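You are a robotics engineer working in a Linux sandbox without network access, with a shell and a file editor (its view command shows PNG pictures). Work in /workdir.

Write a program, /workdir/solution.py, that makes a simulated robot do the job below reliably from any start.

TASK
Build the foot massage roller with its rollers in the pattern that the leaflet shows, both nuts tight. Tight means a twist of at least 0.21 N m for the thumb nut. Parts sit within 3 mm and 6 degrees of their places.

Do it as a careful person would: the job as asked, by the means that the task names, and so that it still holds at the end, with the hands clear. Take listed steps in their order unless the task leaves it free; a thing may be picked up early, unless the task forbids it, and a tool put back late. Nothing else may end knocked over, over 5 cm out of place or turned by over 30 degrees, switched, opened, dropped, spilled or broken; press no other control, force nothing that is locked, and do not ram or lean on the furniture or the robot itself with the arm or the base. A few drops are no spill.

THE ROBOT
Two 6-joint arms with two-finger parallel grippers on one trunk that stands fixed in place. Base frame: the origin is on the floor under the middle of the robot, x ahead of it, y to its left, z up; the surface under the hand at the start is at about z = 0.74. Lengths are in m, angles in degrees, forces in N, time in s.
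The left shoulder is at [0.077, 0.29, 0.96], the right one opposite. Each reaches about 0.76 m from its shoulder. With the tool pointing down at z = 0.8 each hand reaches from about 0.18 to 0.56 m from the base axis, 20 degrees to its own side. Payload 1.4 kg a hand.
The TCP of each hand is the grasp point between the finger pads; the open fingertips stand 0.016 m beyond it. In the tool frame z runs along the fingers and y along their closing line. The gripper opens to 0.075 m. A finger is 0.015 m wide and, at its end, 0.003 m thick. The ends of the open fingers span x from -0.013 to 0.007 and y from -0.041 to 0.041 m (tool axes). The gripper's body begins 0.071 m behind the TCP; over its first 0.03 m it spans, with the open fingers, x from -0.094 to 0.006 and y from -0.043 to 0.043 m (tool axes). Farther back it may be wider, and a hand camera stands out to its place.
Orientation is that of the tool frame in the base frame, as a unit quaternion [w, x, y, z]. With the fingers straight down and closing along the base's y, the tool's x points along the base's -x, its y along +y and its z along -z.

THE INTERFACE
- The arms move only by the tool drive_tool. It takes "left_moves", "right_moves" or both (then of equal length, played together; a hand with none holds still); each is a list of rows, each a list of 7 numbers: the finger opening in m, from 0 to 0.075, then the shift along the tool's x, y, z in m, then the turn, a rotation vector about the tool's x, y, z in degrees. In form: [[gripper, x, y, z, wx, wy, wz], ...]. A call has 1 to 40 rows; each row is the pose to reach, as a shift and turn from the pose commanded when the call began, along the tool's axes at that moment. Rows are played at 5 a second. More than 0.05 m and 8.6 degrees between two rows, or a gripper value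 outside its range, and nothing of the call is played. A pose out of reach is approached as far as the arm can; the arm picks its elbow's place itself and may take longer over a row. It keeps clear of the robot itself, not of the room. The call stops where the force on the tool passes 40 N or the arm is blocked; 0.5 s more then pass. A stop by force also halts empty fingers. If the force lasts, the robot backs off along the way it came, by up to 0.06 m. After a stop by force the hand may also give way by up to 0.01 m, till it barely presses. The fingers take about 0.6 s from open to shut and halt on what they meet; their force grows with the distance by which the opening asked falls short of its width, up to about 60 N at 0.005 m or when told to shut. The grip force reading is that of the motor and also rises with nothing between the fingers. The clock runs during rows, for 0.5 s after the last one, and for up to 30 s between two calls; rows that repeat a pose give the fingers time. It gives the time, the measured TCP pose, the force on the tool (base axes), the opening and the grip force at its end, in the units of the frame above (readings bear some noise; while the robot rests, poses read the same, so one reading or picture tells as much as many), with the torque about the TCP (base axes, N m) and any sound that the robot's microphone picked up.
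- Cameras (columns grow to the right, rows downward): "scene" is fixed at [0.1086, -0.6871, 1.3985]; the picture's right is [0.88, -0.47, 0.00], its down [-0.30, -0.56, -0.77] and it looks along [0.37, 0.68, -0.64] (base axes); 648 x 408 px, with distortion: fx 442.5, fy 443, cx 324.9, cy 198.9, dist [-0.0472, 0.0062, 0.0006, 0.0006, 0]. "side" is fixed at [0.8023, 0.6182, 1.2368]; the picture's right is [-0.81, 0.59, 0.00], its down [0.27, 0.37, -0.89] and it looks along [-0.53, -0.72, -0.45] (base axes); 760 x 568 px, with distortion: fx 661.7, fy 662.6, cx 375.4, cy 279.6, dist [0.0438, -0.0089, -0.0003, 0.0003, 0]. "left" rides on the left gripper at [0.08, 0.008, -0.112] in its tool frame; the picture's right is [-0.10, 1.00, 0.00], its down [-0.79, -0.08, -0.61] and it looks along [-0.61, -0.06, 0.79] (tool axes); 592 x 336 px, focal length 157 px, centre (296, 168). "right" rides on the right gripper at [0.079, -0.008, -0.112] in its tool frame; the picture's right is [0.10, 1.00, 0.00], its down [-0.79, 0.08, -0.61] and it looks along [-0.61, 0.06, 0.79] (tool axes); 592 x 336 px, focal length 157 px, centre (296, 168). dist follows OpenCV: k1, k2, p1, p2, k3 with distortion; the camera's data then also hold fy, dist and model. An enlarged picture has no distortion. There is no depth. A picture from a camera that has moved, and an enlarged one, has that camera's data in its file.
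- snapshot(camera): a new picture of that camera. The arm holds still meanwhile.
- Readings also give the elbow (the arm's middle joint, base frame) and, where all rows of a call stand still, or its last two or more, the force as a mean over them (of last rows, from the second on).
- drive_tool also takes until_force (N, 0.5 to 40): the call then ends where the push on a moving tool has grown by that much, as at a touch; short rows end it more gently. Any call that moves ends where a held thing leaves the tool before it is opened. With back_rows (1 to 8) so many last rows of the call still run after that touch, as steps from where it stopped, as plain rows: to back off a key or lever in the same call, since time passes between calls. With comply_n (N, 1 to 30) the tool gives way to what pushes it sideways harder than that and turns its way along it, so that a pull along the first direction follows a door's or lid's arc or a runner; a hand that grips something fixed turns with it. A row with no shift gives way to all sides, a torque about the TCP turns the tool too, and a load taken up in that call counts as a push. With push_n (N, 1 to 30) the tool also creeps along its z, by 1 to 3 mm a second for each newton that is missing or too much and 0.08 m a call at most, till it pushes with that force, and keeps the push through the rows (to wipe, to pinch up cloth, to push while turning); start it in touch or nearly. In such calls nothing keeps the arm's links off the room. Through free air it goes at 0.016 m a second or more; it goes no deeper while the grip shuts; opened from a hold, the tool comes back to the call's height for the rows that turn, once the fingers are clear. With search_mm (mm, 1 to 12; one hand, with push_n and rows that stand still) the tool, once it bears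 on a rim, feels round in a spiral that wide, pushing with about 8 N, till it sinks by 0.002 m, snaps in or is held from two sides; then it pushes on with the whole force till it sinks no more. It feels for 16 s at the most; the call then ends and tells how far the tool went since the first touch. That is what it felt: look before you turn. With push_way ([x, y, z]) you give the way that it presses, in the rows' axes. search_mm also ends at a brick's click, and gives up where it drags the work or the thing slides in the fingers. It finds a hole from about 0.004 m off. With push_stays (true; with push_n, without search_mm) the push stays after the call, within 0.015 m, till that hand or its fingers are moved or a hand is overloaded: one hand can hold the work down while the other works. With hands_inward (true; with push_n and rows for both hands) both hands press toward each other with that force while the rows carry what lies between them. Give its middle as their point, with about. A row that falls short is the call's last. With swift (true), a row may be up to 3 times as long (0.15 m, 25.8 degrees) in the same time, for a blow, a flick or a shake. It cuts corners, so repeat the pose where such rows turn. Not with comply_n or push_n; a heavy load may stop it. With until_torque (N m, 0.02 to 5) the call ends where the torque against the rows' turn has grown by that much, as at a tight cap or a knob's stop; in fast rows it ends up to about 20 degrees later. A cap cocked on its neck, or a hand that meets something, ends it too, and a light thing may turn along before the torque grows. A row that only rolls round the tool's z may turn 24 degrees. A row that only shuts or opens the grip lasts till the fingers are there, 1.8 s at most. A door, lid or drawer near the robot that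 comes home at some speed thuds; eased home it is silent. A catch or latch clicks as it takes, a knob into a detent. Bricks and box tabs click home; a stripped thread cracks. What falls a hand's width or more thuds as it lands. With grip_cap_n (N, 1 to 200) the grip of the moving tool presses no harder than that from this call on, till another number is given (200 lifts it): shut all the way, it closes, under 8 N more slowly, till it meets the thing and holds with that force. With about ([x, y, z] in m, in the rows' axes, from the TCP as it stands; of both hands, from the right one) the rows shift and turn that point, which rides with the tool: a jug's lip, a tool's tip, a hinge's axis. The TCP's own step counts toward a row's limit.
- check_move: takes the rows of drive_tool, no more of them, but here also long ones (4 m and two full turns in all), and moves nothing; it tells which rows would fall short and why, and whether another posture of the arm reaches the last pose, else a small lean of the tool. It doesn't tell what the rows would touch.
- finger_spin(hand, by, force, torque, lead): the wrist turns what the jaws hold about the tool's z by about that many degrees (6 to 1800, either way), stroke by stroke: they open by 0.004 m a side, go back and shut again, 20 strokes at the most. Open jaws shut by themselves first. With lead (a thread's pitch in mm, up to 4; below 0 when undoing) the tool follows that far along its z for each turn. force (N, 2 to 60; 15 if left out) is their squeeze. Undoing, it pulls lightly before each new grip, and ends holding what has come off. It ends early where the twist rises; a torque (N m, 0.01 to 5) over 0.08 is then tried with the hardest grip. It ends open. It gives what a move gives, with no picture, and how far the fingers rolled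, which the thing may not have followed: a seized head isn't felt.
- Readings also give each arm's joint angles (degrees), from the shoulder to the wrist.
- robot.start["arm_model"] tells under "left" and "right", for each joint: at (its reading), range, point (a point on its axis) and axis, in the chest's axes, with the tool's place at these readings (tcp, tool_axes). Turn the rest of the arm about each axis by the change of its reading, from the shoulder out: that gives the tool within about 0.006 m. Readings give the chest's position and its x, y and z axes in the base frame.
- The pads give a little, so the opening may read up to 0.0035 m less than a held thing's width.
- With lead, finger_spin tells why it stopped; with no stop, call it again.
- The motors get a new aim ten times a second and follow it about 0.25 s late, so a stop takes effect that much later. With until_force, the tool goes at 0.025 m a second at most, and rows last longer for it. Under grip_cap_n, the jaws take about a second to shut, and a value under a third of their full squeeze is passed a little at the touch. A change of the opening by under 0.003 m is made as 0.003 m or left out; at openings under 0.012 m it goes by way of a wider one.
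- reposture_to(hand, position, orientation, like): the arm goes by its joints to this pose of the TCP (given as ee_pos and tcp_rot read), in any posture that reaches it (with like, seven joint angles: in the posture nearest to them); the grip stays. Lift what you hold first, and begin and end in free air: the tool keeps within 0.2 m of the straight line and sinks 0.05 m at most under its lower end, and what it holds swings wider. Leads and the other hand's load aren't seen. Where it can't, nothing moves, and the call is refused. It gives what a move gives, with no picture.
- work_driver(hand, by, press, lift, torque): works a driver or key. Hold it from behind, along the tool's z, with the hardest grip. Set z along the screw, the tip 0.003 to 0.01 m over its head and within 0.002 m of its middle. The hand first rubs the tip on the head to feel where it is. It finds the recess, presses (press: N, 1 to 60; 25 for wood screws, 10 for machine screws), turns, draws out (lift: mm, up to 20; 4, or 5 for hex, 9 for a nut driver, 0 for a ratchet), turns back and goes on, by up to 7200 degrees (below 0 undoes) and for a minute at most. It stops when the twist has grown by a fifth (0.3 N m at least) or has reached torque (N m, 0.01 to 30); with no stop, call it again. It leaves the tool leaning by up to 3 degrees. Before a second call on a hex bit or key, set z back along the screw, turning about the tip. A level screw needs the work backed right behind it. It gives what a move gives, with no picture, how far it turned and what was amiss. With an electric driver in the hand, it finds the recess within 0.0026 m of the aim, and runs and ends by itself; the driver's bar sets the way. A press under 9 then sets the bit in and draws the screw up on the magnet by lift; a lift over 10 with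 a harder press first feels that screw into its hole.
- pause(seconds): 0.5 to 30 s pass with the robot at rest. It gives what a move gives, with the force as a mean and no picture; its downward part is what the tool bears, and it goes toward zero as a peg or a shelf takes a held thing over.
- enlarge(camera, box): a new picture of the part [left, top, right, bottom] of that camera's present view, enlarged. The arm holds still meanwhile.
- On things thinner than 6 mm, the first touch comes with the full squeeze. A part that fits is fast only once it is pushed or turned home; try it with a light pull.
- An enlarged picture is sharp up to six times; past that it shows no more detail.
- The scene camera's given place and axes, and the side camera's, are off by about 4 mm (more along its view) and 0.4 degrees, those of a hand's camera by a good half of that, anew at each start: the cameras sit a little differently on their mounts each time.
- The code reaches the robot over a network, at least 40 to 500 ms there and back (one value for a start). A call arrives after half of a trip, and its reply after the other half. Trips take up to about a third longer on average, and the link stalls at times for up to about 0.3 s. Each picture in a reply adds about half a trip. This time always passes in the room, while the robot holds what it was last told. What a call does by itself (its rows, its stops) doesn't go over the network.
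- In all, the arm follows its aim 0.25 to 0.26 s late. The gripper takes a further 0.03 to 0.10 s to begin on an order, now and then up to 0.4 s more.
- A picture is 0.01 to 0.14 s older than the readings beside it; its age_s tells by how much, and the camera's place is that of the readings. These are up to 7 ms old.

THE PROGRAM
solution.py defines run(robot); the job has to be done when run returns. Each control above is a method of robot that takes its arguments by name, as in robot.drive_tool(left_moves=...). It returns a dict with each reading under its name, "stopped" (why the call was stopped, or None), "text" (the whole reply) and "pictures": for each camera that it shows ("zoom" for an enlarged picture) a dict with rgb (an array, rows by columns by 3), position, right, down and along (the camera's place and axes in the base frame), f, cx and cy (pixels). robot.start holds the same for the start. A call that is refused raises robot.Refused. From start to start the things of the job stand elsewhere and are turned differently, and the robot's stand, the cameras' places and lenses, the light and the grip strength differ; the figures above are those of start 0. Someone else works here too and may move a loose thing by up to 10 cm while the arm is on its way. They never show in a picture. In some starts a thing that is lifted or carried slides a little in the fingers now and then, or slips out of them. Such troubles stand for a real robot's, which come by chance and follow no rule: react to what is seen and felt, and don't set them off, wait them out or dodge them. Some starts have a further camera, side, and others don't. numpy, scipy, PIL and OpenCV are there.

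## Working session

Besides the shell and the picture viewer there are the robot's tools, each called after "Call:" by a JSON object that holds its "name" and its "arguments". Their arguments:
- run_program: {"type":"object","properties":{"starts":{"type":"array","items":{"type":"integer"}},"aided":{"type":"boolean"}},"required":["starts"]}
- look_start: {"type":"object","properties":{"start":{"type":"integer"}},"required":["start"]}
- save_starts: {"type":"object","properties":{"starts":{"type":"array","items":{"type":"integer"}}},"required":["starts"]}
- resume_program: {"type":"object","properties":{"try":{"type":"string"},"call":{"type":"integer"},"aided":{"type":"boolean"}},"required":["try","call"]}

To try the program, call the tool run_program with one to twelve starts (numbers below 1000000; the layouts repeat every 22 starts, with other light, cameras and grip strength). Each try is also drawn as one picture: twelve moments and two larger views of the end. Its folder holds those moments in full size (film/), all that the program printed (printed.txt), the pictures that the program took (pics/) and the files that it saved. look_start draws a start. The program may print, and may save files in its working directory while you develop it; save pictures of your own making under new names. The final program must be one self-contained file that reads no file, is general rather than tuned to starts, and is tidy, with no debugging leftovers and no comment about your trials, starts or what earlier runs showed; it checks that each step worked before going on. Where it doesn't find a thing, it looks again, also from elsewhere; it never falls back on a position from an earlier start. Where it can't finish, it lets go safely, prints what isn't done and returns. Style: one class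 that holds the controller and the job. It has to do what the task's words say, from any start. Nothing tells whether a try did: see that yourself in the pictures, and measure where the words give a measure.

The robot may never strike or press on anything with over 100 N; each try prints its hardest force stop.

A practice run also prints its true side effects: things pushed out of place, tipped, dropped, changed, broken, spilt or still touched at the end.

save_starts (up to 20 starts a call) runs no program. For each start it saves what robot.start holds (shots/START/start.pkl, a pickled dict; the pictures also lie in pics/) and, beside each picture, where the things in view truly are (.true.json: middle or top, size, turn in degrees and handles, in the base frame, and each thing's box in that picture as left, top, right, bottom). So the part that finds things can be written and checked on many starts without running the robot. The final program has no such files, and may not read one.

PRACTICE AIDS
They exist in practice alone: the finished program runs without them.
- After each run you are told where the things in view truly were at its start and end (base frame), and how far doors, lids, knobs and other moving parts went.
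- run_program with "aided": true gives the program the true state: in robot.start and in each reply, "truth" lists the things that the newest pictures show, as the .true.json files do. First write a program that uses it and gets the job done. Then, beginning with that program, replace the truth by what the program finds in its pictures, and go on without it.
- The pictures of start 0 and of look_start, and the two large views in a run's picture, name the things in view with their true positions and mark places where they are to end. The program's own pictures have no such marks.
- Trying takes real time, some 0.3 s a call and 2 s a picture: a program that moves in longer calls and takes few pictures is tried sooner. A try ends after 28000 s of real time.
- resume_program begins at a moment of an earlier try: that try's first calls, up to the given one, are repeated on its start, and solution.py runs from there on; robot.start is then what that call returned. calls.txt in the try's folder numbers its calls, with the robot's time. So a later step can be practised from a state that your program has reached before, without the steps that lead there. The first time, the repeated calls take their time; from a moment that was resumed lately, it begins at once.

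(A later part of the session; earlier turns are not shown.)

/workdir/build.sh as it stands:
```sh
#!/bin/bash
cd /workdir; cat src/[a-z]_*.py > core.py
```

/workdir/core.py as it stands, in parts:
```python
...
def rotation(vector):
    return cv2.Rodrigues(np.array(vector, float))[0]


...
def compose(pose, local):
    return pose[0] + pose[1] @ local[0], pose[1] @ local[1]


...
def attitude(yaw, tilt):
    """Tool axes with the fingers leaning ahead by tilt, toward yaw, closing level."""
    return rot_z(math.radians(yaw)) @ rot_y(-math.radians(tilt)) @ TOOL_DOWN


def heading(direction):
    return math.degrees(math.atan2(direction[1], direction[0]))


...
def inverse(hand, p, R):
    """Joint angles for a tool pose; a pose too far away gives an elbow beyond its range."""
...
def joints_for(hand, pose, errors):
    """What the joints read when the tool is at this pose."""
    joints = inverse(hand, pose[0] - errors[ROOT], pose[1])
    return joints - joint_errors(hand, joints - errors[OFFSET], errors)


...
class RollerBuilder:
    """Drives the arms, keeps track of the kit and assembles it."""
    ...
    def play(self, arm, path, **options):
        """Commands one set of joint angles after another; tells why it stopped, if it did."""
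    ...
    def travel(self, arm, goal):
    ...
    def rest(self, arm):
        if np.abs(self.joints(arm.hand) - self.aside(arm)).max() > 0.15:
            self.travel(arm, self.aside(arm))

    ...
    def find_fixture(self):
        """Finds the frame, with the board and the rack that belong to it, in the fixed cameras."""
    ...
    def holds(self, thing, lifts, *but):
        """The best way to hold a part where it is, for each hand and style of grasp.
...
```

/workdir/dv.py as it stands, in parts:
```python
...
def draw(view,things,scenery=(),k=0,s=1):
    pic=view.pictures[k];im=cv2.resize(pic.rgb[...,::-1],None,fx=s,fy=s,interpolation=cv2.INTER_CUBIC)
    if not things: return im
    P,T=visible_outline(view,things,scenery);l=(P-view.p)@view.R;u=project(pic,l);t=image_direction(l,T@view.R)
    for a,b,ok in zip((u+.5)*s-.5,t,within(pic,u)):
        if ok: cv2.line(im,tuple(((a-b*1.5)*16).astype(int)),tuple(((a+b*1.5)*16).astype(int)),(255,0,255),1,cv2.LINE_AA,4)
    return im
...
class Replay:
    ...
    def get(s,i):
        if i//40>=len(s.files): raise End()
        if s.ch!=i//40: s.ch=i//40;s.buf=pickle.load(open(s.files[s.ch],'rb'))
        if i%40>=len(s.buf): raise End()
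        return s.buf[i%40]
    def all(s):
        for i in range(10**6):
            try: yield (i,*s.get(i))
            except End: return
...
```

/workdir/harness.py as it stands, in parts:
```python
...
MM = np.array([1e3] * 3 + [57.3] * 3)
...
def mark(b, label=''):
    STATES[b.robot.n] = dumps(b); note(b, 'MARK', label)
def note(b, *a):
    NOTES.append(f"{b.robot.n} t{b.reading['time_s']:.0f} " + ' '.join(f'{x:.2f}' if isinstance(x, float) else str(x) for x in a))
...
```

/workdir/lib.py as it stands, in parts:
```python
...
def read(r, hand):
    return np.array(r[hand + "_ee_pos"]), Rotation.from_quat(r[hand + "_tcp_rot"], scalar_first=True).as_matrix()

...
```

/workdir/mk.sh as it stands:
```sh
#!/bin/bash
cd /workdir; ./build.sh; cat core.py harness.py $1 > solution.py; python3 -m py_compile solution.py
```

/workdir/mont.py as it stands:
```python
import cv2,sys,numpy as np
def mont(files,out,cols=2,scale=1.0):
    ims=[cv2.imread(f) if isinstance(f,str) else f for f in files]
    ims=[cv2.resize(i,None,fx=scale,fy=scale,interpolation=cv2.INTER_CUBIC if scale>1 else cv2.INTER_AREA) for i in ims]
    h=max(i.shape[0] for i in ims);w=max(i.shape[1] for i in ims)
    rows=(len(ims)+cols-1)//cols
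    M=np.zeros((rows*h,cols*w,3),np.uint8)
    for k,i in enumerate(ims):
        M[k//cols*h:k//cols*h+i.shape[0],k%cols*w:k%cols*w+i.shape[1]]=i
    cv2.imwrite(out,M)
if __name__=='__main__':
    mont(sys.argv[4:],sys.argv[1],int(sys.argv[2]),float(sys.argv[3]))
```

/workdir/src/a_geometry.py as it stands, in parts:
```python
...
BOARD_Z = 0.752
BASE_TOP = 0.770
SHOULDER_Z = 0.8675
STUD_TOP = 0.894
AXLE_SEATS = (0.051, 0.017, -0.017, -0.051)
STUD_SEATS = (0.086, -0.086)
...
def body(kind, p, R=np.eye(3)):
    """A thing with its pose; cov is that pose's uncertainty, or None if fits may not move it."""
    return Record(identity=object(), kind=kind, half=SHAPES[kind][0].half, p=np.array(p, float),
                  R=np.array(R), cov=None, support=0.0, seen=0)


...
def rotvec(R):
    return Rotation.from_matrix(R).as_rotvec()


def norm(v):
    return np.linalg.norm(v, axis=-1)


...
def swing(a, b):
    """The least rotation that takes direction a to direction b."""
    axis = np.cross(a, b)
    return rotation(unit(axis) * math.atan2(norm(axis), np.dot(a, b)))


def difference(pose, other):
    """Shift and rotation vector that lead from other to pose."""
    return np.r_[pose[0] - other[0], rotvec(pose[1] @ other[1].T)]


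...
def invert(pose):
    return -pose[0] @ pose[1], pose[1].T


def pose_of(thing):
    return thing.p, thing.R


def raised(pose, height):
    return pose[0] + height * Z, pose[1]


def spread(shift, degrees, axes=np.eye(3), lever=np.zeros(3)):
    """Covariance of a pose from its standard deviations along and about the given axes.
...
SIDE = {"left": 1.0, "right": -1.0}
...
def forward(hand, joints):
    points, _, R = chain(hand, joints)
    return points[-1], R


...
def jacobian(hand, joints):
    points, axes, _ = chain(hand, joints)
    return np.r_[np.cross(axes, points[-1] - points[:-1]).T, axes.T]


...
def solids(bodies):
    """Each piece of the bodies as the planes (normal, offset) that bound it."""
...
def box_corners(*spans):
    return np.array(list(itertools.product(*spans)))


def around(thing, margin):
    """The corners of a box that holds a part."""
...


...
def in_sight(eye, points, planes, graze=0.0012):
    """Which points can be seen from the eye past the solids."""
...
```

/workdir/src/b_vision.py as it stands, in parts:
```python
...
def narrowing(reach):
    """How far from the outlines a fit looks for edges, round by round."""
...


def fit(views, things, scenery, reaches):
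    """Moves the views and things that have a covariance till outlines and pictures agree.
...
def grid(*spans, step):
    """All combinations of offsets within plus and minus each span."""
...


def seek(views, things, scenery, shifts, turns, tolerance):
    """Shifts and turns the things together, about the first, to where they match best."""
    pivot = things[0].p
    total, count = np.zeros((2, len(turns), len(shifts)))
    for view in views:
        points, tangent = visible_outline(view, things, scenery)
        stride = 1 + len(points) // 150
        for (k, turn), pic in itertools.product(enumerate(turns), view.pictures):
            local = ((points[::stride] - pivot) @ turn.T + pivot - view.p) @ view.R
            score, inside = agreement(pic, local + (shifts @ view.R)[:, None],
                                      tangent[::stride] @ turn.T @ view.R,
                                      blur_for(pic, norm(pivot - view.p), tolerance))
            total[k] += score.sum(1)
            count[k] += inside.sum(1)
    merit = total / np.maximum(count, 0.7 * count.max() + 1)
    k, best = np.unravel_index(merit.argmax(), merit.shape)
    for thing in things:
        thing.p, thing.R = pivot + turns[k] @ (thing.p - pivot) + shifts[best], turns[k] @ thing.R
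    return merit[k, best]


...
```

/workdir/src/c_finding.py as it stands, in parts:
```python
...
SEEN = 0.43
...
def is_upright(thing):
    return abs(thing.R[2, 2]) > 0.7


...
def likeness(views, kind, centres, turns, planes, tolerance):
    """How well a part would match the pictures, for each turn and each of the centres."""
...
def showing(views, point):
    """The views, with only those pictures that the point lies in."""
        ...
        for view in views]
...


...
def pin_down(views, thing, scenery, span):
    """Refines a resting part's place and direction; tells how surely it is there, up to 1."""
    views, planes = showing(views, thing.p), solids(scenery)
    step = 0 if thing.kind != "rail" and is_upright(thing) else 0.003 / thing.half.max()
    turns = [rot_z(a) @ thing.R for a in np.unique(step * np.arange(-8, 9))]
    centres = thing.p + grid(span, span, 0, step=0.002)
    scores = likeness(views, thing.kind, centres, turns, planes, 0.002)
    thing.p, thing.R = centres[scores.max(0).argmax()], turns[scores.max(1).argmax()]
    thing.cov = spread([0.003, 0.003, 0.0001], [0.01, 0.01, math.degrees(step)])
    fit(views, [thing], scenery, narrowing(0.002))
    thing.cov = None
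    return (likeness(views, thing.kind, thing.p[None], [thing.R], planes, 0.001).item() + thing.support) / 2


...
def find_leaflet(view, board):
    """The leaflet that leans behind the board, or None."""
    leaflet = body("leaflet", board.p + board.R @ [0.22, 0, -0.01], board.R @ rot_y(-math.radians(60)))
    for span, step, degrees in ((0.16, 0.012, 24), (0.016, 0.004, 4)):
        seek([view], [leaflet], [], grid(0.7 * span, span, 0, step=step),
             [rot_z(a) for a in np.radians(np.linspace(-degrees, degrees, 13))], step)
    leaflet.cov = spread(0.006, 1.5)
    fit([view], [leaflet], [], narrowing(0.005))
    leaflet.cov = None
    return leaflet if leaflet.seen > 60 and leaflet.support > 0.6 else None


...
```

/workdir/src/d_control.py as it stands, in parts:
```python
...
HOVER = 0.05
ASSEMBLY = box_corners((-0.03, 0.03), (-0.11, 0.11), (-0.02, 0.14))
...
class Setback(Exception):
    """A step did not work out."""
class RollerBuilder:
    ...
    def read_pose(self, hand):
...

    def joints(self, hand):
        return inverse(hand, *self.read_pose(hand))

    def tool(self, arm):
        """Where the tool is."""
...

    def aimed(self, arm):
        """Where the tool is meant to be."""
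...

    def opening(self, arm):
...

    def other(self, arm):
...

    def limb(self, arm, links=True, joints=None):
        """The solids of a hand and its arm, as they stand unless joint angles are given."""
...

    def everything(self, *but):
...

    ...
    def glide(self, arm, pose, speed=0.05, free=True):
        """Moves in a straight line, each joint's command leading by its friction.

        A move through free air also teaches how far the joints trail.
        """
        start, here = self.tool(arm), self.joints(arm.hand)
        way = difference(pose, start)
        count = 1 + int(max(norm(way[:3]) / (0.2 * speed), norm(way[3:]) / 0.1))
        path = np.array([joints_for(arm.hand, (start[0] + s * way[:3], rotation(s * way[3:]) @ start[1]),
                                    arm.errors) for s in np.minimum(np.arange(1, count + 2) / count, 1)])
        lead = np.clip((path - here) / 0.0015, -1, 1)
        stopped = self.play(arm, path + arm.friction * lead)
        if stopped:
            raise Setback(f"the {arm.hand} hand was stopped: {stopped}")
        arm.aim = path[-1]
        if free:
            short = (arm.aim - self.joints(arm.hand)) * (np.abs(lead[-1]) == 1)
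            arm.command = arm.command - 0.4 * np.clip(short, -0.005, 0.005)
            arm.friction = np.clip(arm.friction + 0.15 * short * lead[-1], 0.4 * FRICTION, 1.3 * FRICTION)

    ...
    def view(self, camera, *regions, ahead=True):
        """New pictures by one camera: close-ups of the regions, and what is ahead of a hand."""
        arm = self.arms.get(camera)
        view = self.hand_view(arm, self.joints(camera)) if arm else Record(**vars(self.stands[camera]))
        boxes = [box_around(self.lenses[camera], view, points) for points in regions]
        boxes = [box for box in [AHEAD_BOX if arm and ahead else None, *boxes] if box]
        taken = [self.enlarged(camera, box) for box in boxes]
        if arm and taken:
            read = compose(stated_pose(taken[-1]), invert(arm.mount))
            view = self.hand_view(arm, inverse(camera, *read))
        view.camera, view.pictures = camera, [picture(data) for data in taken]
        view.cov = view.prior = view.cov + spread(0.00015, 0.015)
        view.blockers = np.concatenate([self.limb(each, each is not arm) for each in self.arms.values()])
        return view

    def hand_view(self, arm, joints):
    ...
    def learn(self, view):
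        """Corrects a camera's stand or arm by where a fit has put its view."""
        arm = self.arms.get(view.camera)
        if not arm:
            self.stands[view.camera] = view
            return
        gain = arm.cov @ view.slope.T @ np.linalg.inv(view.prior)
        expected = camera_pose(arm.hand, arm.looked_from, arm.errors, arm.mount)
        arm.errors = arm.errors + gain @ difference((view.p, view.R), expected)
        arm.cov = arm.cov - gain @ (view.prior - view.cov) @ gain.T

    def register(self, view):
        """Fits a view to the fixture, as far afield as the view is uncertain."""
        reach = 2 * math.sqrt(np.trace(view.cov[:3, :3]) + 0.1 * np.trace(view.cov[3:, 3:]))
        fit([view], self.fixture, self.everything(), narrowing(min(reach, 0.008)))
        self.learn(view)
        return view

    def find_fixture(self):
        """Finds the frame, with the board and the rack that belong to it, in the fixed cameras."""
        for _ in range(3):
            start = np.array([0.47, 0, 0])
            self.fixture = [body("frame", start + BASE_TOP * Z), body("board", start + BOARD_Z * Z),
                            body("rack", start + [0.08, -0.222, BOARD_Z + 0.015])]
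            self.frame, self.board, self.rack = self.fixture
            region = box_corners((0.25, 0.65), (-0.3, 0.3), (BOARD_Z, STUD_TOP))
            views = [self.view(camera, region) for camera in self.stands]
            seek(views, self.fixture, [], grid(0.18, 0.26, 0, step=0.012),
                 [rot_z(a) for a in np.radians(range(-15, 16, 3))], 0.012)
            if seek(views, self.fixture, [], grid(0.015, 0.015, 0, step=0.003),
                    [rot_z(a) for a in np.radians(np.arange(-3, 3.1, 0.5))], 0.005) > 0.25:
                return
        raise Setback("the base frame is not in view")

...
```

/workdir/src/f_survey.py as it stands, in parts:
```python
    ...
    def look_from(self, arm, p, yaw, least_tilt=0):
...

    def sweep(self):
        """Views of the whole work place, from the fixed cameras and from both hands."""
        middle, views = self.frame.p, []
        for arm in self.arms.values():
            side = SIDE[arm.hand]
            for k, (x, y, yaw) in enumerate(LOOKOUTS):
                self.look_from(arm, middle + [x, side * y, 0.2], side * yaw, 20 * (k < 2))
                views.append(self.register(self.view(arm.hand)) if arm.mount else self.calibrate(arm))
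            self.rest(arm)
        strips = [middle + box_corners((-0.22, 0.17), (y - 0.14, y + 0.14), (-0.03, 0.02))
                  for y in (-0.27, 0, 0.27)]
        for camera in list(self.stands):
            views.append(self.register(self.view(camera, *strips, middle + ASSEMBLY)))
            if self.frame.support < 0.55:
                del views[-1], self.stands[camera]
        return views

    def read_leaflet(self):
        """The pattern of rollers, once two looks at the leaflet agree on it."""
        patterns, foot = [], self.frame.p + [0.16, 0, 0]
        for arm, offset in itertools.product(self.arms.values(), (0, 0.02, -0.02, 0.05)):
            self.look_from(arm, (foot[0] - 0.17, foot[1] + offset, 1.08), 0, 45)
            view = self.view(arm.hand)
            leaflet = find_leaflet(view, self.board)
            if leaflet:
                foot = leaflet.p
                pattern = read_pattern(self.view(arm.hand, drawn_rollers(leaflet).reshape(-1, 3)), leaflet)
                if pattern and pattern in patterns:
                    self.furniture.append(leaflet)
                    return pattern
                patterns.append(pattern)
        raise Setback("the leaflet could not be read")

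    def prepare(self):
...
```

Call:
{"name": "run_program", "arguments": {"starts": [0,7], "aided": true}}

```text
start 0: the program ran to its end; ended at 115 s after 115 calls; force stops 0; side effects: none; picture: runs/013_start0/film.png
truly, at the start (base frame, m): roller axle middle [0.53, -0.22, 0.814], turned -90.0 degrees; roller axle middle [0.53, -0.268, 0.814], turned -90.0 degrees; roller axle middle [0.53, -0.316, 0.814], turned -90.0 degrees; roller axle middle [0.53, -0.364, 0.814], turned -90.0 degrees; ribbed roller middle [0.478, 0.2, 0.768], turned 120.0 degrees; fluted roller middle [0.299, 0.296, 0.754], turned -176.0 degrees; fluted roller middle [0.333, -0.257, 0.768], turned 62.0 degrees; ribbed roller middle [0.522, 0.054, 0.768], turned -93.0 degrees; knobbly roller middle [0.344, 0.223, 0.768], turned -3.0 degrees; knobbly roller middle [0.392, 0.073, 0.768], turned 34.0 degrees; knobbly roller middle [0.386, -0.361, 0.768], turned 177.0 degrees; knobbly roller middle [0.591, 0.201, 0.754], turned -93.0 degrees; ribbed roller middle [0.34, 0.158, 0.768], turned -90.0 degrees; fluted roller middle [0.503, 0.247, 0.768], turned -5.0 degrees; fluted roller middle [0.45, -0.236, 0.768], turned -90.0 degrees; ribbed roller middle [0.522, 0.102, 0.768], turned -12.0 degrees
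truly, at the end (base frame, m): roller axle middle [0.53, -0.22, 0.814], turned -90.0 degrees; roller axle middle [0.53, -0.268, 0.814], turned -90.0 degrees; roller axle middle [0.53, -0.316, 0.814], turned -90.0 degrees; roller axle middle [0.53, -0.364, 0.814], turned -90.0 degrees; ribbed roller middle [0.478, 0.2, 0.768], turned 120.0 degrees; fluted roller middle [0.299, 0.296, 0.754], turned -176.0 degrees; fluted roller middle [0.333, -0.257, 0.768], turned 62.0 degrees; ribbed roller middle [0.522, 0.054, 0.768], turned -93.0 degrees; knobbly roller middle [0.344, 0.223, 0.768], turned -3.0 degrees; knobbly roller middle [0.392, 0.073, 0.768], turned 34.0 degrees; knobbly roller middle [0.386, -0.361, 0.768], turned 177.0 degrees; knobbly roller middle [0.591, 0.201, 0.754], turned -93.0 degrees; ribbed roller middle [0.34, 0.158, 0.768], turned -90.0 degrees; fluted roller middle [0.503, 0.247, 0.768], turned -5.0 degrees; fluted roller middle [0.45, -0.236, 0.768], turned -90.0 degrees; ribbed roller middle [0.522, 0.102, 0.768], turned -12.0 degrees
calls 115 real 81 cpu 1

start 7: the program ran to its end; ended at 120 s after 115 calls; force stops 0; side effects: none; picture: runs/013_start7/film.png
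truly, at the start (base frame, m): roller axle middle [0.48, -0.27, 0.814], turned -90.0 degrees; roller axle middle [0.48, -0.318, 0.814], turned -90.0 degrees; roller axle middle [0.48, -0.366, 0.814], turned -90.0 degrees; roller axle middle [0.48, -0.414, 0.814], turned -90.0 degrees; ribbed roller middle [0.21, 0.118, 0.754], turned -87.0 degrees; fluted roller middle [0.385, 0.145, 0.768], turned -132.0 degrees; fluted roller middle [0.252, -0.288, 0.768], turned -147.0 degrees; ribbed roller middle [0.484, 0.031, 0.768], turned -163.0 degrees; knobbly roller middle [0.26, 0.063, 0.768], turned 118.0 degrees; knobbly roller middle [0.31, 0.047, 0.768], turned -96.0 degrees; knobbly roller middle [0.42, -0.299, 0.768], turned -86.0 degrees; knobbly roller middle [0.418, 0.237, 0.754], turned 0.0 degrees; ribbed roller middle [0.336, 0.204, 0.768], turned 130.0 degrees; fluted roller middle [0.499, -0.049, 0.768], turned -78.0 degrees; fluted roller middle [0.353, -0.383, 0.768], turned 71.0 degrees; ribbed roller middle [0.496, 0.191, 0.768], turned 42.0 degrees
truly, at the end (base frame, m): roller axle middle [0.48, -0.27, 0.814], turned -90.0 degrees; roller axle middle [0.48, -0.318, 0.814], turned -90.0 degrees; roller axle middle [0.48, -0.366, 0.814], turned -90.0 degrees; roller axle middle [0.48, -0.414, 0.814], turned -90.0 degrees; ribbed roller middle [0.21, 0.118, 0.754], turned -87.0 degrees; fluted roller middle [0.385, 0.145, 0.768], turned -132.0 degrees; fluted roller middle [0.252, -0.288, 0.768], turned -147.0 degrees; ribbed roller middle [0.484, 0.031, 0.768], turned -163.0 degrees; knobbly roller middle [0.26, 0.063, 0.768], turned 118.0 degrees; knobbly roller middle [0.31, 0.047, 0.768], turned -96.0 degrees; knobbly roller middle [0.42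, -0.299, 0.768], turned -86.0 degrees; knobbly roller middle [0.418, 0.237, 0.754], turned 0.0 degrees; ribbed roller middle [0.336, 0.204, 0.768], turned 130.0 degrees; fluted roller middle [0.499, -0.049, 0.768], turned -78.0 degrees; fluted roller middle [0.353, -0.383, 0.768], turned 71.0 degrees; ribbed roller middle [0.496, 0.191, 0.768], turned 42.0 degrees
calls 115 real 83 cpu 1
```

```bash
cd /workdir && cat >> dv.py <<'E'
def plot(series,w=420,h=200,ylim=None,xlim=None,label=''):
    im=np.full((h,w,3),255,np.uint8);S=[np.array(s,float) if np.ndim(s)==2 else np.c_[np.arange(len(s)),s] for s in series];A=np.concatenate(S)
    lo=np.nanmin(A,0);hi=np.nanmax(A,0)
    if ylim: lo[1],hi[1]=ylim
    if xlim: lo[0],hi[0]=xlim
    f=lambda P:np.c_[(P[:,0]-lo[0])/(hi[0]-lo[0]+1e-9)*(w-10)+5,h-5-(P[:,1]-lo[1])/(hi[1]-lo[1]+1e-9)*(h-10)].astype(np.int32)
    cv2.polylines(im,[f(np.array([[lo[0],0],[hi[0],0]]))],0,(200,200,200))
    for s,c in zip(S,itertools.cycle([(200,0,0),(0,0,220),(0,150,0),(0,0,0),(200,0,200),(0,150,200)])): cv2.polylines(im,[f(s)],0,c,1,cv2.LINE_AA)
    cv2.putText(im,f'{label} y {lo[1]:.2f}..{hi[1]:.2f} x {lo[0]:.1f}..{hi[0]:.1f}',(4,12),0,.4,(0,0,0));cv2.rectangle(im,(0,0),(w-1,h-1),(0,0,0));return im
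def jlog(run,h):
    R=Replay(run)
    def rp(r):
        w,*xyz=r[h+'_tcp_rot'];return np.array(r[h+'_ee_pos']),Rotation.from_quat([*xyz,w]).as_matrix()
    cmd=rp(R.start);O=[]
    for i,n,k,r in R.all():
        if n=='drive_tool' and h+'_moves' in k:
            m=k[h+'_moves'][-1];cmd=compose(cmd,(np.array(m[1:4]),rotation(np.radians(m[4:]))))
            O.append((i,np.degrees(inverse(h,*cmd)),np.degrees(inverse(h,*rp(r))),r[h+'_joint angles']))
    return [np.array(c) for c in zip(*O)]
E
cat > tmp/j2.py <<'E'
from dv import *
ims=[]
D=[jlog(r,'right') for r in ('013_start0','013_start7')]
for j in range(6): ims.append(plot([(c-q)[3:,j] for i,c,q,a in D],ylim=(-1.5,1.5),label=f'j{j+1} lag'))
i,c,q,a=D[0];print(q[5],a[5],q[60],a[60])
mont(ims,'tmp/m0.png',3)
print(Replay('012_start0').get(133)[2]['pictures']['zoom']['right'].tolist(),Replay('012_start0').get(133)[2]['pictures']['zoom']['position'].tolist())
E
./py tmp/j2.py
```

```text
[ 31.93  18.59  -0.85 -52.93  -0.46  -1.  ] [31.9 18.6  0.  89.2 37.  90.5  1. ] [ 31.72  18.22   0.03 -52.36  -1.41  -2.08] [31.7 18.3  0.  89.9 37.7 91.3  2. ]
[-0.6086, 0.788, -0.0926] [0.3462, -0.122, 0.9449]
```

View /workdir/tmp/m0.png

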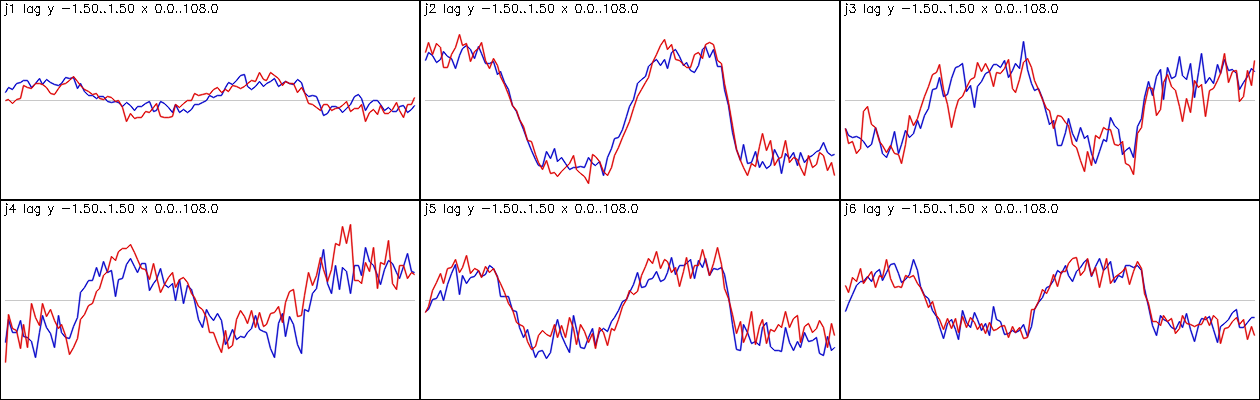

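```bash
cd /workdir && cat > tmp/j2.py <<'E'
from dv import *
ims=[]
i,c,q,a=jlog('013_start7','right');a=np.c_[a[:,0],a[:,1],a[:,3]-90,a[:,4]-90,90-a[:,5],-a[:,6]]
for j in range(6): ims.append(plot([c[3:85,j],q[3:85,j],a[3:85,j]],h=260,label=f'j{j+1}'))
mont(ims,'tmp/m0.png',3);print((q-a).std(0),(q-a).mean(0))
E
./py tmp/j2.py
```

```text
[0.04 0.05 0.08 0.09 0.06 0.05] [-0.   -0.01  0.01 -0.02  0.    0.  ]
```

View /workdir/tmp/m0.png

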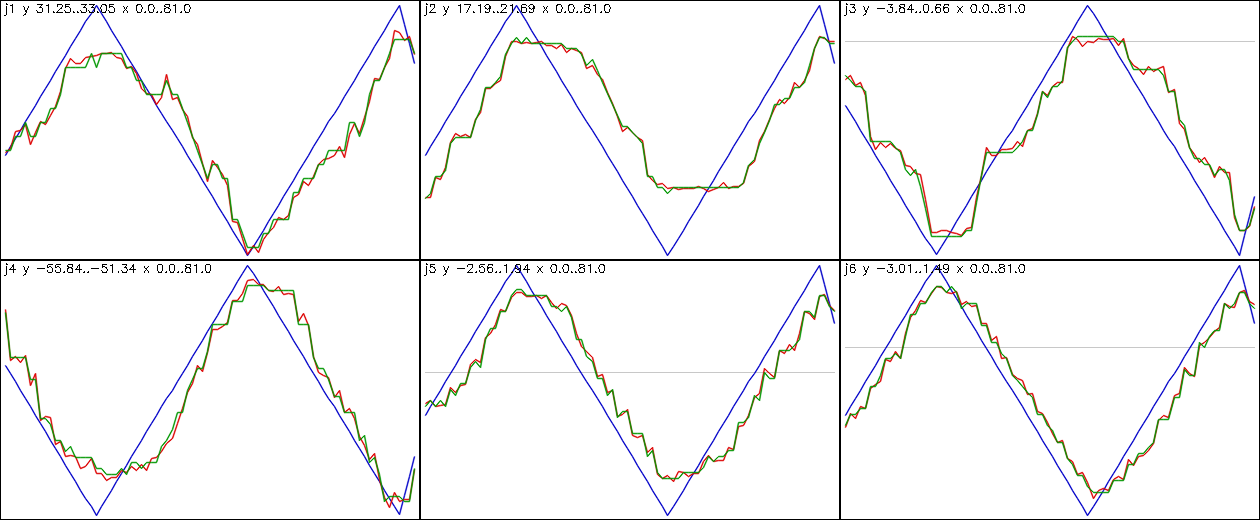

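```bash
cd /workdir && cat > x4.py <<'E'

def main(robot):
    b = RollerBuilder(robot); b.find_fixture()
    for arm in b.arms.values(): b.rest(arm)
    b.travel(arm, joints_for('right', (np.array([.45, -.06, .97]), attitude(30, 35)), arm.errors))
    for k in range(8): b.play(arm, [arm.command])
    for j in (0, 2, 3, 4):
      for n, d in ((18, .15), (26, -.15)):
        for k in range(n): b.play(arm, [arm.command + np.radians(d) * np.eye(6)[j] * (.5 if j == 0 else 1)])
E
./mk.sh x4.py
```

```text
(no output)
```

Call:
{"name": "run_program", "arguments": {"starts": [7], "aided": true}}

```text
start 7: the program ran to its end; ended at 192 s after 189 calls; force stops 0; side effects: none; picture: runs/014_start7/film.png
truly, at the start (base frame, m): roller axle middle [0.48, -0.27, 0.814], turned -90.0 degrees; roller axle middle [0.48, -0.318, 0.814], turned -90.0 degrees; roller axle middle [0.48, -0.366, 0.814], turned -90.0 degrees; roller axle middle [0.48, -0.414, 0.814], turned -90.0 degrees; ribbed roller middle [0.21, 0.118, 0.754], turned -87.0 degrees; fluted roller middle [0.385, 0.145, 0.768], turned -132.0 degrees; fluted roller middle [0.252, -0.288, 0.768], turned -147.0 degrees; ribbed roller middle [0.484, 0.031, 0.768], turned -163.0 degrees; knobbly roller middle [0.26, 0.063, 0.768], turned 118.0 degrees; knobbly roller middle [0.31, 0.047, 0.768], turned -96.0 degrees; knobbly roller middle [0.42, -0.299, 0.768], turned -86.0 degrees; knobbly roller middle [0.418, 0.237, 0.754], turned 0.0 degrees; ribbed roller middle [0.336, 0.204, 0.768], turned 130.0 degrees; fluted roller middle [0.499, -0.049, 0.768], turned -78.0 degrees; fluted roller middle [0.353, -0.383, 0.768], turned 71.0 degrees; ribbed roller middle [0.496, 0.191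, 0.768], turned 42.0 degrees
truly, at the end (base frame, m): roller axle middle [0.48, -0.27, 0.814], turned -90.0 degrees; roller axle middle [0.48, -0.318, 0.814], turned -90.0 degrees; roller axle middle [0.48, -0.366, 0.814], turned -90.0 degrees; roller axle middle [0.48, -0.414, 0.814], turned -90.0 degrees; ribbed roller middle [0.21, 0.118, 0.754], turned -87.0 degrees; fluted roller middle [0.385, 0.145, 0.768], turned -132.0 degrees; fluted roller middle [0.252, -0.288, 0.768], turned -147.0 degrees; ribbed roller middle [0.484, 0.031, 0.768], turned -163.0 degrees; knobbly roller middle [0.26, 0.063, 0.768], turned 118.0 degrees; knobbly roller middle [0.31, 0.047, 0.768], turned -96.0 degrees; knobbly roller middle [0.42, -0.299, 0.768], turned -86.0 degrees; knobbly roller middle [0.418, 0.237, 0.754], turned 0.0 degrees; ribbed roller middle [0.336, 0.204, 0.768], turned 130.0 degrees; fluted roller middle [0.499, -0.049, 0.768], turned -78.0 degrees; fluted roller middle [0.353, -0.383, 0.768], turned 71.0 degrees; ribbed roller middle [0.496, 0.191, 0.768], turned 42.0 degrees
calls 189 real 128 cpu 2
```

```bash
cd /workdir && cat > tmp/j2.py <<'E'
from dv import *
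ims=[]
i,c,q,a=jlog('014_start7','right');a=np.c_[a[:,0],a[:,1],a[:,3]-90,a[:,4]-90,90-a[:,5],-a[:,6]]
for j in range(6): ims.append(plot([c[1:,j],q[1:,j],a[1:,j]],w=600,h=200,label=f'j{j+1}'))
mont(ims,'tmp/m0.png',2)
E
./py tmp/j2.py
```

```text
(no output)
```

View /workdir/tmp/m0.png

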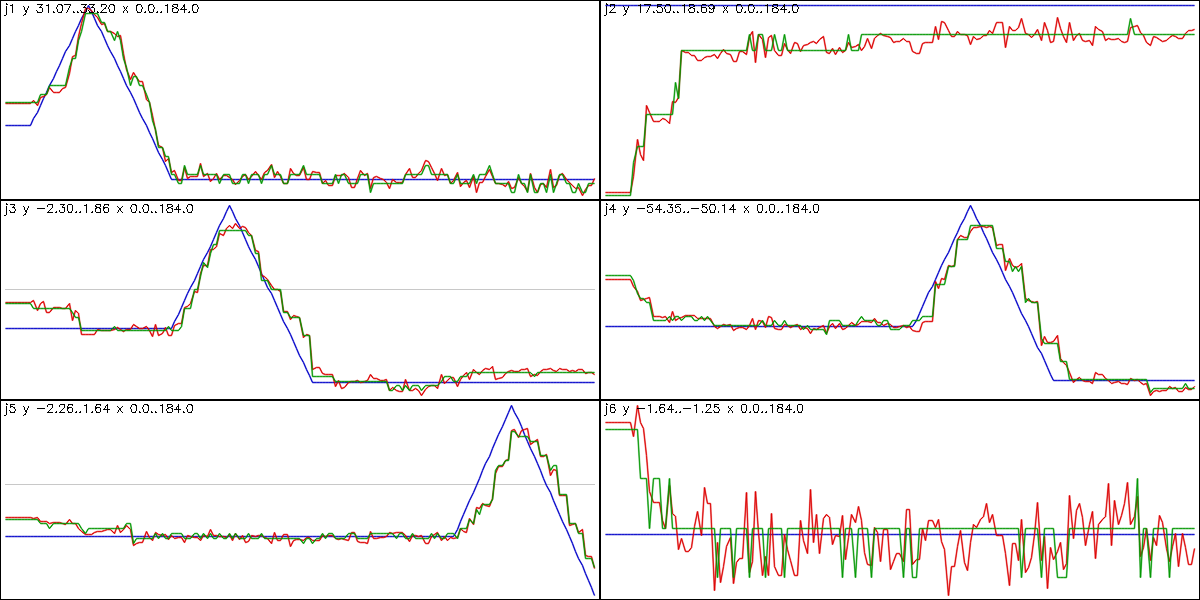

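```bash
cd /workdir && cat > tmp/r1.py <<'E'
from dv import *
import core
exec(open('harness.py').read());exec(open('x3.py').read())
ims=[]
fl=core.find_leaflet
def spy(v,b):
    l=fl(v,b);print(l and (l.p,l.seen,l.support,heading(l.R[:,1])));ims.append(draw(v,[l] if l else []));return l
core.find_leaflet=spy
R=Replay('012_start18');R.n=0
try: main(R)
except (End,Setback) as e: print(e)
mont([cv2.resize(i,(i.shape[1]*336//i.shape[0],336)) for i in ims],'tmp/m0.png',2)
for t in range(45,90,6):print(t,np.degrees(inverse('left',np.array([.56,-.05,1.08]),attitude(0,t))))
E
./py tmp/r1.py
```

```text
(array([ 0.72, -0.06,  0.74]), 147, np.float64(0.7074829931972789), 92.0342346479881)
None
(array([ 0.84, -0.11,  0.74]), 112, np.float64(0.8482142857142857), 92.43672509811313)
a place is out of the left hand's reach
45 [-40.24  55.41 -76.01 -16.75  27.18  30.9 ]
51 [-41.3   55.65 -76.01 -22.49  30.86  28.93]
57 [-42.31  56.19 -76.01 -28.89  34.37  26.37]
63 [-43.27  49.65 -60.8  -43.87  37.64  23.14]
69 [-44.15  40.34 -39.03 -63.17  40.56  19.18]
75 [-44.94  35.87 -26.16 -78.98  43.02  14.48]
81 [-45.61  33.52 -16.51 -94.25  44.89   9.08]
87 [ -46.15   32.82   -9.11 -109.39   46.07    3.12]
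```

View /workdir/tmp/m0.png

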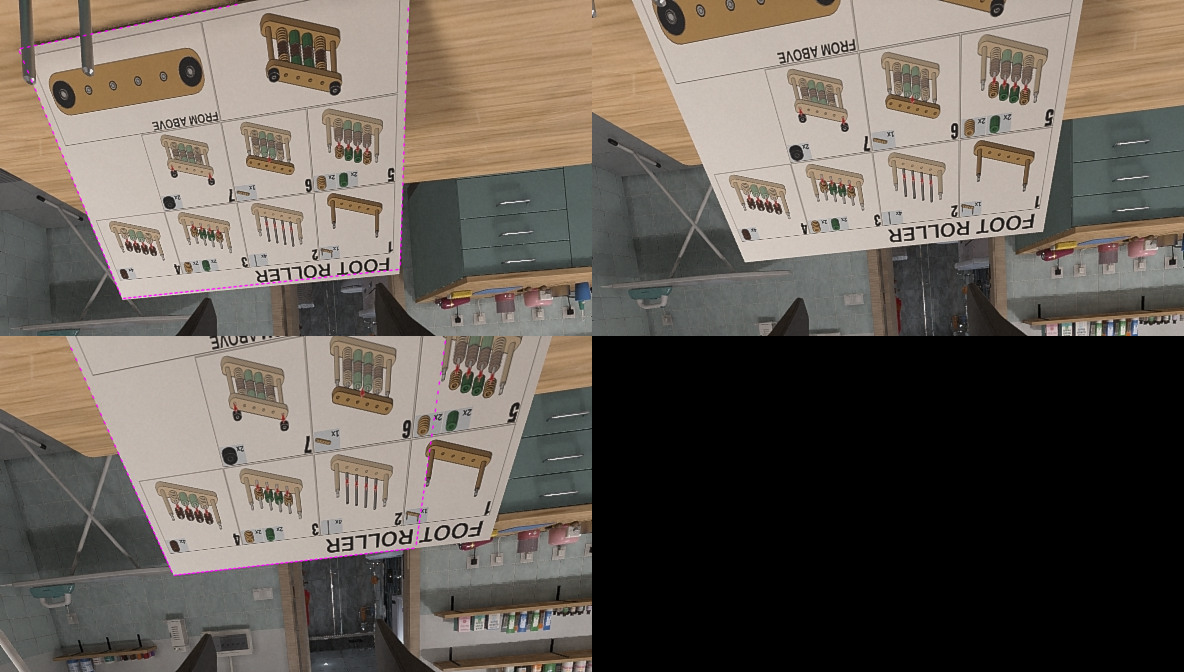

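```bash
cd /workdir && ./py -c "
from dv import *
for h in SIDE:
  i,c,q,a=jlog('012_start0',h);s=SIDE[h];a=(a[:,[0,1,3,4,5,6]]-[0,0,90,90,90,0])*[-s,1,1,1,s,s];print((q-a).mean(0),(q-a).std(0))
"
python3 - <<'E'
s=open('/workdir/src/d_control.py').read()
s=s.replace('''        return inverse(hand, *self.read_pose(hand))
''','''        """The joint angles that agree best with both their own readings and the tool's."""
        side = SIDE[hand]
        joints = np.radians(np.delete(self.reading[hand + "_joint angles"], 2) - [0, 0, 90, 90, 90, 0])
        joints *= [-side, 1, 1, 1, side, side]
        slope = jacobian(hand, joints)
        doubt = slope @ slope.T + np.diag([0.01, 0.01, 0.01, 2, 2, 2])
        return joints + slope.T @ np.linalg.solve(doubt, difference(self.read_pose(hand), forward(hand, joints)))
''')
s=s.replace("arm.command - 0.4 * np.clip","arm.command - 0.3 * np.clip").replace("0.15 * short","0.1 * short")
a=s.index('    def register(');b=s.index('    def find_fixture(')
s=s[:a]+'''    def register(self, view):
        """Fits a view to the fixture and learns from that, unless they do not match."""
        reach = 2 * math.sqrt(np.trace(view.cov[:3, :3]) + 0.1 * np.trace(view.cov[3:, 3:]))
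        expected = pose_of(view)
        fit([view], self.fixture, self.everything(), narrowing(np.clip(reach, 0.0015, 0.008)))
        seen = sum(thing.seen for thing in self.fixture)
        view.trusted = sum(thing.seen * thing.support for thing in self.fixture) > 0.45 * seen + 5
        if view.trusted:
            self.learn(view)
        else:
            view.p, view.R = expected
        view.cov = None
        return view

'''+s[b:]
s=s.replace("self.stands[view.camera] = view\n","self.stands[view.camera] = Record(p=view.p, R=view.R, cov=view.cov)\n")
s=s.replace('''        view.blockers = np.concatenate([self.limb(each, each is not arm) for each in self.arms.values()])
        return view
''','''        view.blockers = self.blockers(camera)
        return view

    def blockers(self, camera):
        return np.concatenate([self.limb(arm, hand != camera) for hand, arm in self.arms.items()])
''')
open('/workdir/src/d_control.py','w').write(s)

s=open('/workdir/src/b_vision.py').read()
s=s.replace("def seek(views, things, scenery, shifts, turns, tolerance):","def seek(views, things, scenery, shifts, turns, tolerance, reluctance=0):")
s=s.replace('''    k, best = np.unravel_index(merit.argmax()''','''    moves = np.hypot(norm(shifts), 0.05 * norm(rotvec(turns))[:, None])
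    k, best = np.unravel_index((merit - reluctance * moves).argmax()''')
open('/workdir/src/b_vision.py','w').write(s)

s=open('/workdir/src/c_finding.py').read()
s=s.replace("    return leaflet if leaflet.seen > 60 and leaflet.support > 0.6 else None","""    whole = all(showing([view], corner) for corner in around(leaflet, 0))
    return leaflet if whole and leaflet.support > 0.6 else None""")
open('/workdir/src/c_finding.py','w').write(s)

s=open('/workdir/src/f_survey.py').read()
s=s.replace('''        for camera in list(self.stands):
            views.append(self.register(self.view(camera, *strips, middle + ASSEMBLY)))
            if self.frame.support < 0.55:
                del views[-1], self.stands[camera]
        return views
''','''        fixed = [self.register(self.view(camera, *strips, middle + ASSEMBLY)) for camera in self.stands]
        return views + [view for view in fixed if view.trusted]
''')
s=s.replace('''(0, 0.02, -0.02, 0.05)):
            self.look_from(arm, (foot[0] - 0.17, foot[1] + offset, 1.08), 0, 45)
''','''(0.02, 0.05, 0.09, 0.14)):
            p = np.array([min(foot[0] - 0.22, 0.44), SIDE[arm.hand] * offset, 1.06])
            self.look_from(arm, p, heading(foot + 0.07 * X - p), 50)
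''')
open('/workdir/src/f_survey.py','w').write(s)
s=open('/workdir/src/a_geometry.py').read()
s=s.replace('''STUD_TOP = 0.894
''','''AXLE_TOP = 0.879
STUD_TOP = 0.894
''')
open('/workdir/src/a_geometry.py','w').write(s)
E
cat > src/g_hands.py <<'E'

    # ------------------------------------------------------------------------ handling

    def miss(self, arm, pose, points):
        """How far the points, which ride with the tool, are from where this pose would put them."""
        way = difference(self.tool(arm), pose)
        return max(*norm((way[:3] + np.cross(way[3:], points - pose[0])) * [1, 1, 0.3]), 0.04 * norm(way[3:]))

    def settle(self, arm, pose, points, tolerance):
        for _ in range(5):
            self.glide(arm, pose)
            if self.miss(arm, pose, points) < tolerance:
                break

    def squeeze(self, arm, gap):
        arm.gap = gap
        self.play(arm, [arm.command] * 2)

    def choose(self, seat):
        """A part for the seat, how to take it and how to put it there."""
        lifts = (seat.entry + 0.02, *np.arange(0, max(seat.entry - 0.015, 0.001), 0.012)[::-1])
        puts, options = self.holds(seat, lifts), []
        for thing in self.loose:
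            if thing.kind == seat.kind:
                options += [(take.cost + puts[key].cost, thing, take, puts[key])
                            for key, take in self.holds(thing, (HOVER, 0)).items() if key in puts]
        if not options:
            raise Setback(f"no {seat.kind} can be brought to its place")
        return min(options, key=lambda option: option[0])[1:]

    def pick(self, thing, hold):
        arm, before = hold.arm, pose_of(thing)
        width = 2 * thing.half[0]
        self.rest(self.other(arm))
        arm.gap = width + 0.01
        self.travel(arm, joints_for(arm.hand, raised(hold.pose, HOVER), arm.errors))
        view = self.register(self.view(arm.hand, around(thing, 0.02)))
        racked = thing.kind == "axle" and is_upright(thing)
        self.score = pin_down([view], thing, self.everything(thing), 0.001 if racked else 0.006)
        if self.score < SEEN:
            raise Setback(f"the {thing.kind} is no longer where it was")
        pose = compose(pose_of(thing), compose(invert(before), hold.pose))
        self.glide(arm, raised(pose, 0.7 * HOVER))
        self.settle(arm, pose, pose[0][None], 0.001)
        grip = compose(invert(self.tool(arm)), pose_of(thing))
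        self.squeeze(arm, 0)
        if not width - 0.005 < self.opening(arm) < width + 0.002:
            raise Setback(f"the {thing.kind} was not gripped properly")
        arm.held, arm.grip = thing, (grip[0] * [1, 0, 1], grip[1])
        self.glide(arm, raised(self.tool(arm), HOVER))

    def inspect(self, seat):
        """Views of a seat from every camera that sees it, by which the axles' lean is measured."""
        region = seat.p * [1, 1, 0] + box_corners((-0.03, 0.03), np.array([-1, 1]) * (0.03 + seat.half[1]),
                                                  (BOARD_Z, 0.93))
        cameras = [camera for camera, stand in self.stands.items()
                   if in_sight(stand.p, region, self.blockers(camera)).sum() > 3]
        views = [self.register(self.view(camera, region, ahead=False)) for camera in (*self.arms, *cameras)]
        views = [view for view in views if view.trusted or view.camera in self.arms]
        axles = [thing for thing in self.built if thing.kind == "axle"]
        for axle in axles:
            axle.p, axle.R = pose_of(axle.seat)
            axle.cov = spread(0.0001, [0.9, 0.9, 0], lever=0.054 * Z)
        if axles:
            fit(views, axles, self.everything(), narrowing(0.0025))
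        return views

    def measure_grip(self, arm, views):
        """Finds how the held part sits between the fingers."""
        held, (p, R) = arm.held, self.tool(arm)
        seek(views, [held], self.everything(held), grid(0.01, 0.0015, 0.01, step=0.0015) @ R.T,
             [rotation(a * R[:, 1]) for a in np.radians(np.arange(-12, 13, 1.5))], 0.0015, 8)
        held.cov = spread(0.002, [2, 2, 2 * (held.kind == "rail")], held.R)
        fit(views, [held], self.everything(), narrowing(0.0018))
        arm.grip = compose(invert((p, R)), pose_of(held))

    def tool_for(self, arm, seat, lift):
        """The tool pose that brings the held part in line with its seat, so far above it."""
        turn = np.eye(3)
        for k in (1, 2) if seat.kind == "rail" else (2,):
            axis = turn @ arm.held.R[:, k]
            turn = swing(axis * np.sign(axis @ seat.R[:, k]), seat.R[:, k]) @ turn
        return compose((seat.p + lift * seat.R[:, 2], turn @ arm.held.R), invert(arm.grip))

    def line_up(self, arm, seat):
        """Brings the held part right over its seat, by what the cameras see of both."""
        lift = seat.entry + 0.004
        for _ in range(5):
            self.measure_grip(arm, self.inspect(seat))
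            if seat.axle:
                seat.p, seat.R = seat.axle.p + (seat.p - seat.axle.p)[2] * seat.axle.R[:, 2], seat.axle.R
            mouths = seat.p + np.array([(0, y, lift - seat.half[2])
                                        for y in (STUD_SEATS if seat.kind == "rail" else (0,))]) @ seat.R.T
            goal = self.tool_for(arm, seat, lift)
            if self.miss(arm, goal, mouths) < seat.tolerance:
                return
            self.settle(arm, goal, mouths, 0.7 * seat.tolerance)

    def lower(self, arm, seat, lift):
        """Lowers the held part along its seat's axis; tells if it got that far."""
        height = (arm.held.p - seat.p) @ seat.R[:, 2]
        p, R = self.tool(arm)
        self.glide(arm, (p + (lift - height) * seat.R[:, 2], R), 0.025, free=False)
        return (arm.held.p - seat.p) @ seat.R[:, 2] < lift + 0.004

    def insert(self, hold, seat):
        arm = hold.arm
        self.travel(arm, joints_for(arm.hand, raised(hold.pose, seat.entry + 0.015), arm.errors))
        stops = [*np.arange(seat.entry - 0.009, hold.lift, -0.025), hold.lift]
        for _ in range(6):
            self.line_up(arm, seat)
            if all(self.lower(arm, seat, lift) for lift in stops):
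                return
            self.glide(arm, self.tool_for(arm, seat, seat.entry + 0.006))
        raise Setback(f"the {seat.kind} does not go into its place")

    def release(self, arm, seat):
        thing, arm.held = arm.held, None
        self.squeeze(arm, 2 * thing.half[0] + 0.008)
        self.glide(arm, raised(self.tool(arm), max(0.93 - self.tool(arm)[0][2], 0.03)), 0.1)
        thing.p, thing.R, thing.seat = seat.p, seat.R, seat
        self.loose.remove(thing)
        self.built.append(thing)

    def seat(self, kind, y, floor, peak, axle=None):
        """A place on the frame: the part rests on the floor and meets its counterpart at the peak."""
        seat = body(kind, self.frame.p + self.frame.R @ (y * Y), self.frame.R)
        seat.p[2] = floor + seat.half[2]
        seat.entry, seat.axle, seat.tolerance = peak - floor, axle, 0.0013 if axle else 0.0008
        return seat
E
sed -i 's/thing.cov = spread(\[0.003, 0.003, 0.0001\]/thing.cov = spread([span \/ 3, span \/ 3, 0.0001]/' src/c_finding.py
cat > spy.py <<'E'

def feel(b, arm, seat, *more):
    h = arm.hand
    note(b, *more, 'off', (arm.held.p - seat.p) * 1e3 if arm.held else '', 'lag', difference(b.tool(arm), b.aimed(arm)) * MM, b.reading[h + '_wrist_force'], b.opening(arm) * 1e3)
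def tr(b, thing):
    if not b.robot.truth: return ''
    t = min(b.robot.truth, key=lambda t: norm(t['centre'] - thing.p)); return t['centre'], t['tilt']
class B(RollerBuilder):
    def choose(b, seat):
        r = thing, take, put = super().choose(seat)
        note(b, 'choose', thing.kind, (thing.p - b.frame.p), take.arm.hand, take.style, take.cost, put.cost, put.lift, round(heading(put.pose[1][:, 1]) - 90)); return r
    def pick(b, thing, hold):
        p = thing.p
        try: super().pick(thing, hold)
        finally: note(b, 'pick', getattr(b, 'score', 0), b.opening(hold.arm) * 1e3)
    def measure_grip(b, arm, views):
        t = arm.held; p = pose_of(t); super().measure_grip(arm, views)
        note(b, ' seen', [v.camera[:2] + '?' * (not v.trusted) for v in views], difference(pose_of(t), p) * MM, t.seen, t.support)
    def settle(b, arm, pose, points, tol):
        n = b.robot.n; m = b.miss(arm, pose, points); super().settle(arm, pose, points, tol); note(b, ' settle', m * 1e3, b.robot.n - n, b.miss(arm, pose, points) * 1e3)
    def lower(b, arm, seat, lift):
        r = super().lower(arm, seat, lift); feel(b, arm, seat, ' lower', lift * 1e3, r); return r
E
cat > x3.py <<'E'

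def mount(b, seat):
    mark(b)
    thing, take, put = b.choose(seat); b.pick(thing, take); mark(b, 'held'); b.insert(put, seat); b.release(put.arm, seat)
    V = b.inspect(seat); thing.cov = spread(.0005, .5); fit(V, [thing], b.everything(), narrowing(.001))
    note(b, 'left', (thing.p - seat.p) * 1e3, thing.R[:2, 2] * 57.3, thing.seen, thing.support, likeness(V, thing.kind, thing.p[None], [thing.R], solids([]), .001).item())
    return thing
def main(robot):
    b = B(robot); b.prepare(); note(b, b.pattern, len(b.loose), b.frame.p * 1e3, list(b.stands))
    A = [mount(b, b.seat('axle', y, .755, BASE_TOP)) for y in AXLE_SEATS]
    for k, kinds in enumerate(b.pattern):
        for kind, y, a in zip(kinds, AXLE_SEATS, A): mount(b, b.seat(kind, y, BASE_TOP + .032 * k, AXLE_TOP, a))
    mount(b, b.seat('rail', 0, SHOULDER_Z, STUD_TOP))
    mark(b)
E
sed -i 's/harness.py \$1/harness.py spy.py $1/' mk.sh; ./mk.sh x3.py
```

```text
[ 0.01 -0.01  0.03 -0.   -0.02 -0.01] [0.03 0.1  0.17 0.14 0.06 0.07]
[ 0.   -0.01 -0.    0.01 -0.01  0.  ] [0.04 0.06 0.08 0.09 0.06 0.06]
```

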